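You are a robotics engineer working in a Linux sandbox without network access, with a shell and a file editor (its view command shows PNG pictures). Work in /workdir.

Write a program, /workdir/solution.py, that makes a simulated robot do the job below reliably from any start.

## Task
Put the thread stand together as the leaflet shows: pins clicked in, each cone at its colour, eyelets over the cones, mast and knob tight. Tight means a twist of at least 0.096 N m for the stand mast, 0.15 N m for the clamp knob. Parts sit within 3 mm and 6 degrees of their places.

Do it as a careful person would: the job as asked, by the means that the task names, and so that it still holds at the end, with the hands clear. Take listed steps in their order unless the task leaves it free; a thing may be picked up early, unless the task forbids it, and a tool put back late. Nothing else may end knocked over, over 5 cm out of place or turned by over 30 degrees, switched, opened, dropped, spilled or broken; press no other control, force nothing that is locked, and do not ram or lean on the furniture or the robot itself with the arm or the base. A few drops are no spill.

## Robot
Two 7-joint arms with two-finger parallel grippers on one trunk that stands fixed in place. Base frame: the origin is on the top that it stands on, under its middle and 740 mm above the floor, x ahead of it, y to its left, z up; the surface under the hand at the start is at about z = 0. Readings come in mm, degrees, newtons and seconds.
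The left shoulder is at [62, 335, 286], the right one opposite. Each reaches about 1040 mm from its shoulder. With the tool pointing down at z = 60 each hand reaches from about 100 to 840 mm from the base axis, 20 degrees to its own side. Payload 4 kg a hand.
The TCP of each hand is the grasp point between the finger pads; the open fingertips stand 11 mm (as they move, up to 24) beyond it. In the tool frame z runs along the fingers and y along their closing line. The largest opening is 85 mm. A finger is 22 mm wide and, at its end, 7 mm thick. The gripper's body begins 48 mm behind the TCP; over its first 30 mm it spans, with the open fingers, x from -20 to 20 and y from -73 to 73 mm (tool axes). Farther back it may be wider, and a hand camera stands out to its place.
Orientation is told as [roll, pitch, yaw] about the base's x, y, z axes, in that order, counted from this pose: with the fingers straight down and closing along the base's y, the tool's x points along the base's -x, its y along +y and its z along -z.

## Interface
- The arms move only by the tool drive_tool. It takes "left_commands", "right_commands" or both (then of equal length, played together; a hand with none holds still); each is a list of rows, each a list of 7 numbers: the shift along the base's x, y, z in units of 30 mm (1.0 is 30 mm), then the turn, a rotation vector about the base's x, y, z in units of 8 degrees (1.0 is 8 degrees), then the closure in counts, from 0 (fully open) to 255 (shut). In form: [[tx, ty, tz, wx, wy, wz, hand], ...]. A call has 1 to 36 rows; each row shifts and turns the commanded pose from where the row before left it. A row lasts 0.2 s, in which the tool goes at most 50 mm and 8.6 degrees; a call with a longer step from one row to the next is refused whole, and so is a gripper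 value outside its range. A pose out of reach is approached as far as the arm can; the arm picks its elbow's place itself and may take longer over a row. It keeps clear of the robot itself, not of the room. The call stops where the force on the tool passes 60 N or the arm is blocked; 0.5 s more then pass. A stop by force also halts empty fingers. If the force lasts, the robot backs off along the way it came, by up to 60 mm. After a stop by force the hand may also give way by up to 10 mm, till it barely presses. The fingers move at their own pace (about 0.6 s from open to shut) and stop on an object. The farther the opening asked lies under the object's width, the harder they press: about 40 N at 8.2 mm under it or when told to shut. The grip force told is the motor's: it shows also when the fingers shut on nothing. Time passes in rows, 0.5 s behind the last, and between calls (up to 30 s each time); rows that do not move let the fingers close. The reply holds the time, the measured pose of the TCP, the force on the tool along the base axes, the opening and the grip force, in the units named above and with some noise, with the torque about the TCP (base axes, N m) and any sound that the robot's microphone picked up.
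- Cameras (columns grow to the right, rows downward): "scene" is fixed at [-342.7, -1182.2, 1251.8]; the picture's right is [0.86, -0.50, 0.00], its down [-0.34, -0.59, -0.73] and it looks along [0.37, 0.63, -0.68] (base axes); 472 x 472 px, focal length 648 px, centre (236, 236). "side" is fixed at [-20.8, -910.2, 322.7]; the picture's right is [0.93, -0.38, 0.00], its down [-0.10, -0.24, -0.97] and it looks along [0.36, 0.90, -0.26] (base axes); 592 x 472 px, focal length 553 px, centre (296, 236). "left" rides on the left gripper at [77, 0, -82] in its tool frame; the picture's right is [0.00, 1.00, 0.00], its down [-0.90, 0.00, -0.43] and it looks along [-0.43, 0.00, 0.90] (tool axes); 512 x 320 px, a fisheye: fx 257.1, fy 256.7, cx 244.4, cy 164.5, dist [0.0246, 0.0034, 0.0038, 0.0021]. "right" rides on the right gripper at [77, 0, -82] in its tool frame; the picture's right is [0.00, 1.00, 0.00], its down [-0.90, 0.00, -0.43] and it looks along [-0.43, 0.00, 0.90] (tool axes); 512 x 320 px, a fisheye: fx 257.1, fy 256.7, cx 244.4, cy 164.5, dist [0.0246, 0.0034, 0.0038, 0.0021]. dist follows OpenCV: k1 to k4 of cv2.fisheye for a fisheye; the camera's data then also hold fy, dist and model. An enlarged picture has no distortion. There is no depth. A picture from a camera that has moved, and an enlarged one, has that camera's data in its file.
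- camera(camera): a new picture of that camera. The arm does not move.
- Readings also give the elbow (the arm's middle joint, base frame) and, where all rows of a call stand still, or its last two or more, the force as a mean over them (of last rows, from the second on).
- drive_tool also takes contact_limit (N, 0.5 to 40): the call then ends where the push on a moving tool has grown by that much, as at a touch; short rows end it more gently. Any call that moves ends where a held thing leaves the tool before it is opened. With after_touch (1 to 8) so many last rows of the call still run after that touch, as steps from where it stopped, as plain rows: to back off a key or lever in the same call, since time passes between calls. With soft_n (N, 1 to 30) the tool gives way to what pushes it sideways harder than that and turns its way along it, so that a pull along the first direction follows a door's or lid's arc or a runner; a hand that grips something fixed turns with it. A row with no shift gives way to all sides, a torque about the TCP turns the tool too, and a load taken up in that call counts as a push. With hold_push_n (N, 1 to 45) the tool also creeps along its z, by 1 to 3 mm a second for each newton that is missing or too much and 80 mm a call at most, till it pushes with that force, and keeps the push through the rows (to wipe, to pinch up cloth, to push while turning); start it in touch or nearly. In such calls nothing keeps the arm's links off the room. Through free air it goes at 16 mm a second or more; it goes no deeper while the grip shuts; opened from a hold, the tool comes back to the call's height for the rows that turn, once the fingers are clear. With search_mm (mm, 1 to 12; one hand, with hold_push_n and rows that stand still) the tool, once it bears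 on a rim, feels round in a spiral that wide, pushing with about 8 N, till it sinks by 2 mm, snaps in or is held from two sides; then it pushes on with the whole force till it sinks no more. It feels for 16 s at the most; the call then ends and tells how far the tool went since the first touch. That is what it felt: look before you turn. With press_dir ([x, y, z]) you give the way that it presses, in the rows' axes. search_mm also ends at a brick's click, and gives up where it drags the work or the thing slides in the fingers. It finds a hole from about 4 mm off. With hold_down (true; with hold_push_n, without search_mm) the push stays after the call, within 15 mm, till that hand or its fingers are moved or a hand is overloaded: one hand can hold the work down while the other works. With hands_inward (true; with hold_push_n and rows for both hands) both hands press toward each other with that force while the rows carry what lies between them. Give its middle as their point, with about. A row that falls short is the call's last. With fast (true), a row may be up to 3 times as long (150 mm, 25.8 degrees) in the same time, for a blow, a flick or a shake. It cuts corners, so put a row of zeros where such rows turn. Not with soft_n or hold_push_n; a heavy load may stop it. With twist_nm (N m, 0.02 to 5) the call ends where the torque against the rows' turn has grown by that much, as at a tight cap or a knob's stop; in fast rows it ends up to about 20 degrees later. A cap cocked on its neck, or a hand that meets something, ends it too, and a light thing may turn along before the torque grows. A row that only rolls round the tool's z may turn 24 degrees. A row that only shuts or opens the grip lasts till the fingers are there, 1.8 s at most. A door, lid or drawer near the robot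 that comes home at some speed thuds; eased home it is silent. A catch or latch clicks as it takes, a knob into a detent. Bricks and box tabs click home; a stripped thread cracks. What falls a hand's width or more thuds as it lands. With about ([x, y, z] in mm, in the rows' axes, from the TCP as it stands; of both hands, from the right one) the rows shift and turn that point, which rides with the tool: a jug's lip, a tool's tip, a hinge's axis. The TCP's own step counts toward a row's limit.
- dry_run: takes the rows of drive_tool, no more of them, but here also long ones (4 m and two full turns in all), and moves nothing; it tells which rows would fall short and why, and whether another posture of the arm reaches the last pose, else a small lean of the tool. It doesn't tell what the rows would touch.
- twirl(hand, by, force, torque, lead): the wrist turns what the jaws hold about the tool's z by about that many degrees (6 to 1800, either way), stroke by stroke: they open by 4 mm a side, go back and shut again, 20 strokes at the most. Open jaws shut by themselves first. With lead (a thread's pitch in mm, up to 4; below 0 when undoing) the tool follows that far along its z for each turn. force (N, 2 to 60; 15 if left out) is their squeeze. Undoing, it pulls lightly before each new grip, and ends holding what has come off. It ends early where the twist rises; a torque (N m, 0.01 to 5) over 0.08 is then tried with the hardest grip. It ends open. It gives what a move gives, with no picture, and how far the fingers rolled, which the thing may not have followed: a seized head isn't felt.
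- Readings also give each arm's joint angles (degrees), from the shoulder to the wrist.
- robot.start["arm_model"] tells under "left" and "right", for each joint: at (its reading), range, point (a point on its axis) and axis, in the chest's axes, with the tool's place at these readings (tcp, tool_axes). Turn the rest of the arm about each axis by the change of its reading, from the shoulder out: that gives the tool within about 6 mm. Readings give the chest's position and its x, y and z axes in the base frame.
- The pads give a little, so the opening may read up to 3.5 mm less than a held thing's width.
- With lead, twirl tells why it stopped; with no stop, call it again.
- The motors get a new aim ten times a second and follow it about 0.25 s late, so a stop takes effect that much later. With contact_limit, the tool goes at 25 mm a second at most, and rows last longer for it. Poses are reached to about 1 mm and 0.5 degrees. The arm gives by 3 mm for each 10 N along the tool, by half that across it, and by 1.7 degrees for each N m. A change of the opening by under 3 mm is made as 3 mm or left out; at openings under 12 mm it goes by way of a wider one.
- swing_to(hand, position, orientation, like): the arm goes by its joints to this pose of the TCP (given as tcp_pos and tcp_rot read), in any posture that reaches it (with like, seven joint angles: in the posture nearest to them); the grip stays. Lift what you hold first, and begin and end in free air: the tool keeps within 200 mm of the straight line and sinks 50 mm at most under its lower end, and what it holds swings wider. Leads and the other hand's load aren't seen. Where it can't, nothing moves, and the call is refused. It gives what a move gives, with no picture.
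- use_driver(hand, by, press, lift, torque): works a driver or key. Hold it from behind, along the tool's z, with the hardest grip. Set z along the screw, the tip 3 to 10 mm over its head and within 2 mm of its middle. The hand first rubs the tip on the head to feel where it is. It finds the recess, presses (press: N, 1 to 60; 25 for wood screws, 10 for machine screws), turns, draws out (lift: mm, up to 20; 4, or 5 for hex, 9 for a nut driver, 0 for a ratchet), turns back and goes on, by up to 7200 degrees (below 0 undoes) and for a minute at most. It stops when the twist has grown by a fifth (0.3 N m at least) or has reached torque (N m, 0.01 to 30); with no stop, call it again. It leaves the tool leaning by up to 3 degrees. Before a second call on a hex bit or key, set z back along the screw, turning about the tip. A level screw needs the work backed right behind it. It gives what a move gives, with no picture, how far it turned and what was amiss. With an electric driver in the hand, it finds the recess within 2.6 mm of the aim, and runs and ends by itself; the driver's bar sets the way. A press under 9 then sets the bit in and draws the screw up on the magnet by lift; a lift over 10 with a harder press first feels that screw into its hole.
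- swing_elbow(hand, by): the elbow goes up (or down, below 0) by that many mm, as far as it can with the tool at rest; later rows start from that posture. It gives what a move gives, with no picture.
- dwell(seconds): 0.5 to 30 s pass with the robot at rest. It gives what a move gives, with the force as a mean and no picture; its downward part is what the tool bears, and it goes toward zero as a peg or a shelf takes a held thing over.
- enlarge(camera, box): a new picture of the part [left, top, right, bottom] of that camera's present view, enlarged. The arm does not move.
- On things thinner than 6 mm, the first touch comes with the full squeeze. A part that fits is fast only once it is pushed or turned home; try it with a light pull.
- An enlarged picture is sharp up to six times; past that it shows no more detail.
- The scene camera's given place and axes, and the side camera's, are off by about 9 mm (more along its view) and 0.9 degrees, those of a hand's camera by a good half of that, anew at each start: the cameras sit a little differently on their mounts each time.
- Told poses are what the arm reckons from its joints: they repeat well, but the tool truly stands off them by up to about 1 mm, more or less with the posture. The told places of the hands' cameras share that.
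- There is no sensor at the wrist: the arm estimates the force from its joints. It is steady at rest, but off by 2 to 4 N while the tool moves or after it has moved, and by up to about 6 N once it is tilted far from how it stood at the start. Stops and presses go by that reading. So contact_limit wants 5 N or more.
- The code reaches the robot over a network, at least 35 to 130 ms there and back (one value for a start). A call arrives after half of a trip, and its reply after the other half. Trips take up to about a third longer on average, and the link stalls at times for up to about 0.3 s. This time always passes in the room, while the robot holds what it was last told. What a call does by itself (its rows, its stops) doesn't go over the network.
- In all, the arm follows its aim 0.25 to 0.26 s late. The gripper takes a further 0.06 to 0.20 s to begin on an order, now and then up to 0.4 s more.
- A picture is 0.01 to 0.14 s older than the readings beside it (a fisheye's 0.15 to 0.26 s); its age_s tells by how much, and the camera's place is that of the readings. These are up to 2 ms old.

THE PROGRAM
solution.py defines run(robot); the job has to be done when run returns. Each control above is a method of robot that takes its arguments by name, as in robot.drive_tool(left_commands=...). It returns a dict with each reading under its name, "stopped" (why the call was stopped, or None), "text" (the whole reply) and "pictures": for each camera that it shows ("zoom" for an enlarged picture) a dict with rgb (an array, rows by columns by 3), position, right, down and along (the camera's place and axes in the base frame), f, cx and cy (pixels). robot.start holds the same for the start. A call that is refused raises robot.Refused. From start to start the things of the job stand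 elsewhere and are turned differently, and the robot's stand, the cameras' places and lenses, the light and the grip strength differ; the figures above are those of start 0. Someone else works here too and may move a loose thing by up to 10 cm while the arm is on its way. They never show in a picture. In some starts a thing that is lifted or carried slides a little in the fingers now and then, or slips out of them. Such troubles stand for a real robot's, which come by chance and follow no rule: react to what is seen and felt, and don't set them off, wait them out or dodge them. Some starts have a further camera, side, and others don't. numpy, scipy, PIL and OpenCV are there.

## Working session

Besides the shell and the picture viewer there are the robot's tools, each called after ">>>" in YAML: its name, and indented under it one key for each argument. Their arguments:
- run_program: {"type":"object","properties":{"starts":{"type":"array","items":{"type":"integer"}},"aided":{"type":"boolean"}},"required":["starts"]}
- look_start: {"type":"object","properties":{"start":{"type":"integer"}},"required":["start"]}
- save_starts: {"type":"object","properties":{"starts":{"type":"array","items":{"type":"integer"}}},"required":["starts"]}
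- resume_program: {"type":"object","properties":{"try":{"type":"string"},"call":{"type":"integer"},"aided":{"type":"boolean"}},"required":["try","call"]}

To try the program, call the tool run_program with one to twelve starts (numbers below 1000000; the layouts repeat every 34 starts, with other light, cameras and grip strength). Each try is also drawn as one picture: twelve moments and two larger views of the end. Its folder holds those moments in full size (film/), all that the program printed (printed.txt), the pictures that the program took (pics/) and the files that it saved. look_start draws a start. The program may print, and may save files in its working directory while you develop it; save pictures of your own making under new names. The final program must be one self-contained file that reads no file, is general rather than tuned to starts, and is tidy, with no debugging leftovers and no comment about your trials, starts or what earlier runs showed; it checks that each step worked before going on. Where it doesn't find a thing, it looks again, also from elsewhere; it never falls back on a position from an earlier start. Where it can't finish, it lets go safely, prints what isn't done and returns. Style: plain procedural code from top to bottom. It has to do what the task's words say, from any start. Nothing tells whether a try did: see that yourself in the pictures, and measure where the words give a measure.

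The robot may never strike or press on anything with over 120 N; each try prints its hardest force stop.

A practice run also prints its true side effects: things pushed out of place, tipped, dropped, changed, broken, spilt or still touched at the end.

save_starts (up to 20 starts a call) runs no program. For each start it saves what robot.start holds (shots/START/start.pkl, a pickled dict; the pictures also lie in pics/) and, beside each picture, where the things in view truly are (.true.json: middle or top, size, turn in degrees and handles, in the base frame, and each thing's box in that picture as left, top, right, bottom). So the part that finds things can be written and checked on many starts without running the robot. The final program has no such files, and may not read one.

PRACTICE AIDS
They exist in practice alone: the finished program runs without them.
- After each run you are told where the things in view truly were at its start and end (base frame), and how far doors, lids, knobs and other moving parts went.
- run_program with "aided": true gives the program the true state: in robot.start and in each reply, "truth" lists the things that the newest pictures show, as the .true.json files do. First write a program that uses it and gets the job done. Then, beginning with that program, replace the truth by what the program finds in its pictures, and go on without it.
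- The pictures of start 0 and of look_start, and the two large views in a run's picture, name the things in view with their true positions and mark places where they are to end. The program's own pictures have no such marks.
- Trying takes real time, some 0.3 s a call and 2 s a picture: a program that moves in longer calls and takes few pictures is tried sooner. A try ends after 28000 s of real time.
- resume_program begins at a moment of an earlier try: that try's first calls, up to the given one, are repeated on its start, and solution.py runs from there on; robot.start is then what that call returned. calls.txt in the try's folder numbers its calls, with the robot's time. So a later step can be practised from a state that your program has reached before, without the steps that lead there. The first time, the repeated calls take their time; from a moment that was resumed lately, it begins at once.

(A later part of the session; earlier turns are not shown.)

>>> run_program:
  starts: [8,10,23,30,2,3,4,12]
  aided: true

```text
start 8: the program ran to its end; ended at 835 s after 589 calls; force stops 0; side effects: ts pad2 is still touched; picture: runs/031_start8/film.png
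truly, at the start (base frame, mm): stand base middle [335.0, -20.0, 17.0], turned -90.0 degrees; felt pad middle [549.0, -305.0, 5.0], turned 81.0 degrees; cone insert middle [341.0, 472.0, 22.0], turned -48.0 degrees; thread cone middle [452.0, 392.0, 54.0], turned 85.0 degrees; felt pad middle [187.0, -46.0, 5.0], turned -68.0 degrees; cone insert middle [235.0, 379.0, 22.0], turned 176.0 degrees; thread cone middle [470.0, 212.0, 54.0], turned 50.0 degrees; felt pad middle [427.0, -355.0, 5.0], turned 138.0 degrees; cone insert middle [172.0, 292.0, 22.0], turned -95.0 degrees; thread cone middle [333.0, 357.0, 54.0], turned 10.0 degrees; felt pad middle [255.0, -246.0, 5.0], turned -129.0 degrees; cone insert middle [229.0, 208.0, 22.0], turned 134.0 degrees; thread cone middle [569.0, 279.0, 54.0], turned -34.0 degrees; guide bar middle [459.0, -1.0, 5.0], turned -88.0 degrees; spool pin middle [495.0, -210.0, 56.0], turned 0.0 degrees; spool pin middle [495.0, -255.0, 56.0], turned 0.0 degrees
truly, at the end (base frame, mm): stand base middle [335.0, -20.0, 17.0], turned -90.0 degrees; felt pad middle [549.0, -305.0, 5.0], turned 81.0 degrees; cone insert middle [341.0, 472.0, 22.0], turned -48.0 degrees; thread cone middle [452.0, 392.0, 54.0], turned 85.0 degrees; felt pad middle [300.0, 20.0, 48.0], turned -134.0 degrees; cone insert middle [235.0, 379.0, 22.0], turned 176.0 degrees; thread cone middle [470.0, 212.0, 54.0], turned 50.0 degrees; felt pad middle [321.0, 20.0, 118.0], turned -162.0 degrees; cone insert middle [172.0, 292.0, 22.0], turned -95.0 degrees; thread cone middle [333.0, 357.0, 54.0], turned 10.0 degrees; felt pad middle [321.0, 20.0, 79.0], turned -102.0 degrees; cone insert middle [229.0, 208.0, 22.0], turned 134.0 degrees; thread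 cone middle [569.0, 279.0, 54.0], turned -34.0 degrees; guide bar middle [459.0, -1.0, 5.0], turned -88.0 degrees; spool pin middle [321.0, 20.0, 55.0], turned -30.0 degrees; spool pin middle [495.0, -255.0, 56.0], turned 0.0 degrees
 real 869

start 10: the program ran to its end; ended at 800 s after 508 calls; force stops 0; side effects: none; picture: runs/031_start10/film.png
truly, at the start (base frame, mm): stand base middle [331.0, -148.0, 17.0], turned -84.0 degrees; felt pad middle [149.0, -441.0, 5.0], turned -158.0 degrees; cone insert middle [169.0, 23.0, 22.0], turned -70.0 degrees; thread cone middle [553.0, 324.0, 54.0], turned 42.0 degrees; felt pad middle [183.0, -338.0, 5.0], turned -57.0 degrees; cone insert middle [279.0, 151.0, 22.0], turned 101.0 degrees; thread cone middle [468.0, 105.0, 54.0], turned 0.0 degrees; felt pad middle [602.0, -423.0, 5.0], turned 27.0 degrees; cone insert middle [171.0, -119.0, 22.0], turned -50.0 degrees; thread cone middle [326.0, 345.0, 54.0], turned 132.0 degrees; felt pad middle [304.0, -462.0, 5.0], turned -151.0 degrees; cone insert middle [250.0, 290.0, 22.0], turned -89.0 degrees; thread cone middle [432.0, 203.0, 54.0], turned -110.0 degrees; guide bar middle [467.0, -74.0, 5.0], turned -92.0 degrees; spool pin middle [495.0, -310.0, 56.0], turned 0.0 degrees; spool pin middle [495.0, -355.0, 56.0], turned 0.0 degrees
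truly, at the end (base frame, mm): stand base middle [331.0, -148.0, 17.0], turned -84.0 degrees; felt pad middle [149.0, -441.0, 5.0], turned -158.0 degrees; cone insert middle [169.0, 23.0, 22.0], turned -70.0 degrees; thread cone middle [553.0, 324.0, 54.0], turned 42.0 degrees; felt pad middle [337.0, -490.0, 14.0], turned -104.0 degrees; cone insert middle [279.0, 151.0, 22.0], turned 101.0 degrees; thread cone middle [468.0, 105.0, 54.0], turned 0.0 degrees; felt pad middle [602.0, -423.0, 5.0], turned 27.0 degrees; cone insert middle [171.0, -119.0, 22.0], turned -50.0 degrees; thread cone middle [326.0, 345.0, 54.0], turned 132.0 degrees; felt pad middle [339.0, -492.0, 5.0], turned -154.0 degrees; cone insert middle [250.0, 290.0, 22.0], turned -89.0 degrees; thread cone middle [432.0, 203.0, 54.0], turned -110.0 degrees; guide bar middle [467.0, -74.0, 5.0], turned -92.0 degrees; spool pin middle [495.0, -310.0, 56.0], turned 0.0 degrees; spool pin middle [312.0, -111.0, 55.0], turned 128.0 degrees
the pad is not where it was real 773

start 23: the program ran to its end; ended at 930 s after 619 calls; force stops 0; side effects: none; picture: runs/031_start23/film.png
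truly, at the start (base frame, mm): stand base middle [345.0, -7.0, 17.0], turned -91.0 degrees; felt pad middle [188.0, 5.0, 5.0], turned -91.0 degrees; cone insert middle [283.0, 214.0, 22.0], turned -142.0 degrees; thread cone middle [407.0, 536.0, 54.0], turned -4.0 degrees; felt pad middle [411.0, -449.0, 5.0], turned -81.0 degrees; cone insert middle [528.0, 337.0, 22.0], turned 51.0 degrees; thread cone middle [430.0, 256.0, 54.0], turned -50.0 degrees; felt pad middle [267.0, -431.0, 5.0], turned 111.0 degrees; cone insert middle [228.0, 368.0, 22.0], turned 89.0 degrees; thread cone middle [260.0, 293.0, 54.0], turned -19.0 degrees; felt pad middle [568.0, -351.0, 5.0], turned 58.0 degrees; cone insert middle [189.0, 131.0, 22.0], turned 150.0 degrees; thread cone middle [336.0, 392.0, 54.0], turned -7.0 degrees; guide bar middle [474.0, 66.0, 5.0], turned -91.0 degrees; spool pin middle [495.0, -160.0, 56.0], turned 0.0 degrees; spool pin middle [495.0, -205.0, 56.0], turned 0.0 degrees
truly, at the end (base frame, mm): stand base middle [345.0, -7.0, 17.0], turned -91.0 degrees; felt pad middle [188.0, 5.0, 5.0], turned -91.0 degrees; cone insert middle [283.0, 214.0, 22.0], turned -142.0 degrees; thread cone middle [407.0, 536.0, 54.0], turned -4.0 degrees; felt pad middle [476.0, -483.0, 5.0], turned -4.0 degrees; cone insert middle [528.0, 337.0, 22.0], turned 51.0 degrees; thread cone middle [430.0, 256.0, 54.0], turned -50.0 degrees; felt pad middle [267.0, -431.0, 5.0], turned 111.0 degrees; cone insert middle [228.0, 368.0, 22.0], turned 89.0 degrees; thread cone middle [260.0, 293.0, 54.0], turned -19.0 degrees; felt pad middle [568.0, -351.0, 5.0], turned 58.0 degrees; cone insert middle [189.0, 131.0, 22.0], turned 150.0 degrees; thread cone middle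 [336.0, 392.0, 54.0], turned -7.0 degrees; guide bar middle [474.0, 66.0, 5.0], turned -91.0 degrees; spool pin middle [333.0, 34.0, 55.0], turned -31.0 degrees; spool pin middle [495.0, -205.0, 56.0], turned 0.0 degrees
 real 980

start 30: the program ran to its end; ended at 777 s after 545 calls; force stops 0; side effects: none; picture: runs/031_start30/film.png
truly, at the start (base frame, mm): stand base middle [347.0, -127.0, 17.0], turned -91.0 degrees; felt pad middle [220.0, -240.0, 5.0], turned -124.0 degrees; cone insert middle [532.0, 122.0, 22.0], turned 65.0 degrees; thread cone middle [346.0, 351.0, 54.0], turned -70.0 degrees; felt pad middle [323.0, -464.0, 5.0], turned -17.0 degrees; cone insert middle [142.0, 233.0, 22.0], turned 160.0 degrees; thread cone middle [416.0, 110.0, 54.0], turned -79.0 degrees; felt pad middle [373.0, -374.0, 5.0], turned -81.0 degrees; cone insert middle [438.0, 322.0, 22.0], turned -88.0 degrees; thread cone middle [241.0, 180.0, 54.0], turned 28.0 degrees; felt pad middle [300.0, -621.0, 5.0], turned -109.0 degrees; cone insert middle [243.0, -13.0, 22.0], turned 4.0 degrees; thread cone middle [380.0, 192.0, 54.0], turned -104.0 degrees; guide bar middle [464.0, -100.0, 5.0], turned -90.0 degrees; spool pin middle [495.0, -310.0, 56.0], turned 0.0 degrees; spool pin middle [495.0, -355.0, 56.0], turned 0.0 degrees
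truly, at the end (base frame, mm): stand base middle [347.0, -128.0, 17.0], turned -91.0 degrees; felt pad middle [220.0, -240.0, 5.0], turned -124.0 degrees; cone insert middle [532.0, 122.0, 22.0], turned 65.0 degrees; thread cone middle [346.0, 351.0, 54.0], turned -70.0 degrees; felt pad middle [372.0, -511.0, 5.0], turned -95.0 degrees; cone insert middle [142.0, 233.0, 22.0], turned 160.0 degrees; thread cone middle [416.0, 110.0, 54.0], turned -79.0 degrees; felt pad middle [334.0, -88.0, 34.0], turned -57.0 degrees; cone insert middle [438.0, 322.0, 22.0], turned -88.0 degrees; thread cone middle [241.0, 180.0, 54.0], turned 28.0 degrees; felt pad middle [334.0, -87.0, 25.0], turned -34.0 degrees; cone insert middle [243.0, -13.0, 22.0], turned 4.0 degrees; thread cone middle [380.0, 192.0, 54.0], turned -104.0 degrees; guide bar middle [464.0, -100.0, 5.0], turned -90.0 degrees; spool pin middle [495.0, -310.0, 56.0], turned 0.0 degrees; spool pin middle [335.0, -88.0, 56.0], turned 134.0 degrees
the pad is not where it was real 889

start 2: the program ran to its end; ended at 1004 s after 647 calls; force stops 0; side effects: none; picture: runs/031_start2/film.png
truly, at the start (base frame, mm): stand base middle [335.0, 80.0, 17.0], turned -90.0 degrees; felt pad middle [290.0, -293.0, 5.0], turned -124.0 degrees; cone insert middle [204.0, 188.0, 22.0], turned -39.0 degrees; thread cone middle [366.0, 535.0, 54.0], turned 103.0 degrees; felt pad middle [625.0, -297.0, 5.0], turned 156.0 degrees; cone insert middle [154.0, 277.0, 22.0], turned 62.0 degrees; thread cone middle [366.0, 306.0, 54.0], turned 84.0 degrees; felt pad middle [354.0, -183.0, 5.0], turned -168.0 degrees; cone insert middle [196.0, 123.0, 22.0], turned -46.0 degrees; thread cone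 middle [163.0, 434.0, 54.0], turned -14.0 degrees; felt pad middle [285.0, -439.0, 5.0], turned -68.0 degrees; cone insert middle [280.0, 294.0, 22.0], turned 51.0 degrees; thread cone middle [476.0, 302.0, 54.0], turned 166.0 degrees; guide bar middle [470.0, 108.0, 5.0], turned -87.0 degrees; spool pin middle [495.0, -110.0, 56.0], turned 0.0 degrees; spool pin middle [495.0, -155.0, 56.0], turned 0.0 degrees
truly, at the end (base frame, mm): stand base middle [335.0, 80.0, 17.0], turned -90.0 degrees; felt pad middle [290.0, -293.0, 5.0], turned -124.0 degrees; cone insert middle [204.0, 188.0, 22.0], turned -39.0 degrees; thread cone middle [366.0, 535.0, 54.0], turned 103.0 degrees; felt pad middle [574.0, -421.0, 5.0], turned -160.0 degrees; cone insert middle [154.0, 277.0, 22.0], turned 62.0 degrees; thread cone middle [366.0, 306.0, 54.0], turned 84.0 degrees; felt pad middle [585.0, 654.0, 5.0], turned -91.0 degrees; cone insert middle [196.0, 123.0, 22.0], turned -46.0 degrees; thread cone middle [163.0, 434.0, 54.0], turned -14.0 degrees; felt pad middle [572.0, -421.0, 14.0], turned -33.0 degrees; cone insert middle [280.0, 294.0, 22.0], turned 51.0 degrees; thread cone middle [476.0, 302.0, 54.0], turned 166.0 degrees; guide bar middle [470.0, 108.0, 5.0], turned -87.0 degrees; spool pin middle [320.0, 119.0, 55.0], turned -29.0 degrees; spool pin middle [495.0, -155.0, 56.0], turned 0.0 degrees
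the pad is not where it was real 994

start 3: the program ran to its end; ended at 930 s after 618 calls; force stops 0; side effects: ts pad1 is still touched; picture: runs/031_start3/film.png
truly, at the start (base frame, mm): stand base middle [333.0, -21.0, 17.0], turned -91.0 degrees; felt pad middle [270.0, -363.0, 5.0], turned 56.0 degrees; cone insert middle [166.0, 115.0, 22.0], turned -168.0 degrees; thread cone middle [460.0, 515.0, 54.0], turned -154.0 degrees; felt pad middle [406.0, -267.0, 5.0], turned 120.0 degrees; cone insert middle [190.0, 347.0, 22.0], turned -64.0 degrees; thread cone middle [457.0, 182.0, 54.0], turned -89.0 degrees; felt pad middle [675.0, -408.0, 5.0], turned 36.0 degrees; cone insert middle [201.0, 248.0, 22.0], turned -8.0 degrees; thread cone middle [275.0, 447.0, 54.0], turned 72.0 degrees; felt pad middle [136.0, -58.0, 5.0], turned 132.0 degrees; cone insert middle [405.0, 415.0, 22.0], turned 35.0 degrees; thread cone middle [421.0, 285.0, 54.0], turned -147.0 degrees; guide bar middle [461.0, 6.0, 5.0], turned -87.0 degrees; spool pin middle [495.0, -210.0, 56.0], turned 0.0 degrees; spool pin middle [495.0, -255.0, 56.0], turned 0.0 degrees
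truly, at the end (base frame, mm): stand base middle [333.0, -21.0, 17.0], turned -91.0 degrees; felt pad middle [270.0, -363.0, 5.0], turned 56.0 degrees; cone insert middle [166.0, 115.0, 22.0], turned -168.0 degrees; thread cone middle [460.0, 515.0, 54.0], turned -154.0 degrees; felt pad middle [316.0, 20.0, 118.0], turned 121.0 degrees; cone insert middle [190.0, 347.0, 22.0], turned -64.0 degrees; thread cone middle [457.0, 182.0, 54.0], turned -89.0 degrees; felt pad middle [319.0, 19.0, 25.0], turned 93.0 degrees; cone insert middle [201.0, 248.0, 22.0], turned -8.0 degrees; thread cone middle [275.0, 447.0, 54.0], turned 72.0 degrees; felt pad middle [136.0, -58.0, 5.0], turned 132.0 degrees; cone insert middle [405.0, 415.0, 22.0], turned 35.0 degrees; thread cone middle [421.0, 285.0, 54.0], turned -147.0 degrees; guide bar middle [461.0, 6.0, 5.0], turned -87.0 degrees; spool pin middle [318.0, 19.0, 55.0], turned -32.0 degrees; spool pin middle [495.0, -255.0, 56.0], turned 0.0 degrees
the pad is not where it was real 973

start 4: the program ran to its end; ended at 856 s after 594 calls; force stops 0; side effects: none; picture: runs/031_start4/film.png
truly, at the start (base frame, mm): stand base middle [304.0, 101.0, 17.0], turned -78.0 degrees; felt pad middle [387.0, -127.0, 5.0], turned -77.0 degrees; cone insert middle [606.0, 329.0, 22.0], turned 113.0 degrees; thread cone middle [506.0, 515.0, 54.0], turned 61.0 degrees; felt pad middle [364.0, -243.0, 5.0], turned 33.0 degrees; cone insert middle [479.0, 409.0, 22.0], turned -65.0 degrees; thread cone middle [467.0, 245.0, 54.0], turned -5.0 degrees; felt pad middle [149.0, -385.0, 5.0], turned -172.0 degrees; cone insert middle [219.0, 345.0, 22.0], turned 115.0 degrees; thread cone middle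 [302.0, 494.0, 54.0], turned -104.0 degrees; felt pad middle [413.0, -363.0, 5.0], turned -154.0 degrees; cone insert middle [539.0, 332.0, 22.0], turned 60.0 degrees; thread cone middle [418.0, 338.0, 54.0], turned -10.0 degrees; guide bar middle [470.0, 64.0, 5.0], turned 82.0 degrees; spool pin middle [495.0, -160.0, 56.0], turned 0.0 degrees; spool pin middle [495.0, -205.0, 56.0], turned 0.0 degrees
truly, at the end (base frame, mm): stand base middle [304.0, 101.0, 17.0], turned -78.0 degrees; felt pad middle [387.0, -128.0, 5.0], turned -75.0 degrees; cone insert middle [606.0, 329.0, 22.0], turned 113.0 degrees; thread cone middle [506.0, 515.0, 54.0], turned 61.0 degrees; felt pad middle [282.0, 137.0, 25.0], turned 80.0 degrees; cone insert middle [479.0, 409.0, 22.0], turned -65.0 degrees; thread cone middle [467.0, 245.0, 54.0], turned -5.0 degrees; felt pad middle [149.0, -385.0, 5.0], turned -172.0 degrees; cone insert middle [219.0, 345.0, 22.0], turned 115.0 degrees; thread cone middle [302.0, 494.0, 54.0], turned -104.0 degrees; felt pad middle [612.0, -428.0, 5.0], turned 26.0 degrees; cone insert middle [539.0, 332.0, 22.0], turned 60.0 degrees; thread cone middle [418.0, 338.0, 54.0], turned -10.0 degrees; guide bar middle [470.0, 64.0, 5.0], turned 82.0 degrees; spool pin middle [283.0, 138.0, 55.0], turned -17.0 degrees; spool pin middle [495.0, -205.0, 56.0], turned 0.0 degrees
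 real 900

start 12: the program ran to its end; ended at 1296 s after 753 calls; force stops 0; side effects: ts pad1 is still touched; picture: runs/031_start12/film.png
truly, at the start (base frame, mm): stand base middle [337.0, -27.0, 17.0], turned -92.0 degrees; felt pad middle [575.0, -385.0, 5.0], turned 65.0 degrees; cone insert middle [369.0, 356.0, 22.0], turned -126.0 degrees; thread cone middle [528.0, 378.0, 54.0], turned -151.0 degrees; felt pad middle [315.0, -307.0, 5.0], turned -118.0 degrees; cone insert middle [183.0, -53.0, 22.0], turned -50.0 degrees; thread cone middle [383.0, 232.0, 54.0], turned 1.0 degrees; felt pad middle [202.0, -167.0, 5.0], turned 148.0 degrees; cone insert middle [212.0, 227.0, 22.0], turned -132.0 degrees; thread cone middle [214.0, 368.0, 54.0], turned 19.0 degrees; felt pad middle [172.0, -296.0, 5.0], turned -39.0 degrees; cone insert middle [324.0, 507.0, 22.0], turned -148.0 degrees; thread cone middle [528.0, 193.0, 54.0], turned -151.0 degrees; guide bar middle [484.0, -13.0, 5.0], turned -99.0 degrees; spool pin middle [495.0, -210.0, 56.0], turned 0.0 degrees; spool pin middle [495.0, -255.0, 56.0], turned 0.0 degrees
truly, at the end (base frame, mm): stand base middle [337.0, -27.0, 17.0], turned -92.0 degrees; felt pad middle [575.0, -385.0, 5.0], turned 65.0 degrees; cone insert middle [369.0, 356.0, 22.0], turned -126.0 degrees; thread cone middle [528.0, 378.0, 54.0], turned -151.0 degrees; felt pad middle [323.0, 12.0, 117.0], turned -65.0 degrees; cone insert middle [183.0, -53.0, 22.0], turned -50.0 degrees; thread cone middle [383.0, 232.0, 54.0], turned 1.0 degrees; felt pad middle [324.0, 14.0, 25.0], turned -176.0 degrees; cone insert middle [212.0, 227.0, 22.0], turned -132.0 degrees; thread cone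 middle [214.0, 368.0, 54.0], turned 19.0 degrees; felt pad middle [303.0, 101.0, 25.0], turned 125.0 degrees; cone insert middle [324.0, 507.0, 22.0], turned -148.0 degrees; thread cone middle [528.0, 193.0, 54.0], turned -151.0 degrees; guide bar middle [484.0, -13.0, 5.0], turned -99.0 degrees; spool pin middle [324.0, 13.0, 55.0], turned -32.0 degrees; spool pin middle [495.0, -255.0, 56.0], turned 0.0 degrees
the pad is not where it was; the pad is not where it was real 1318
```

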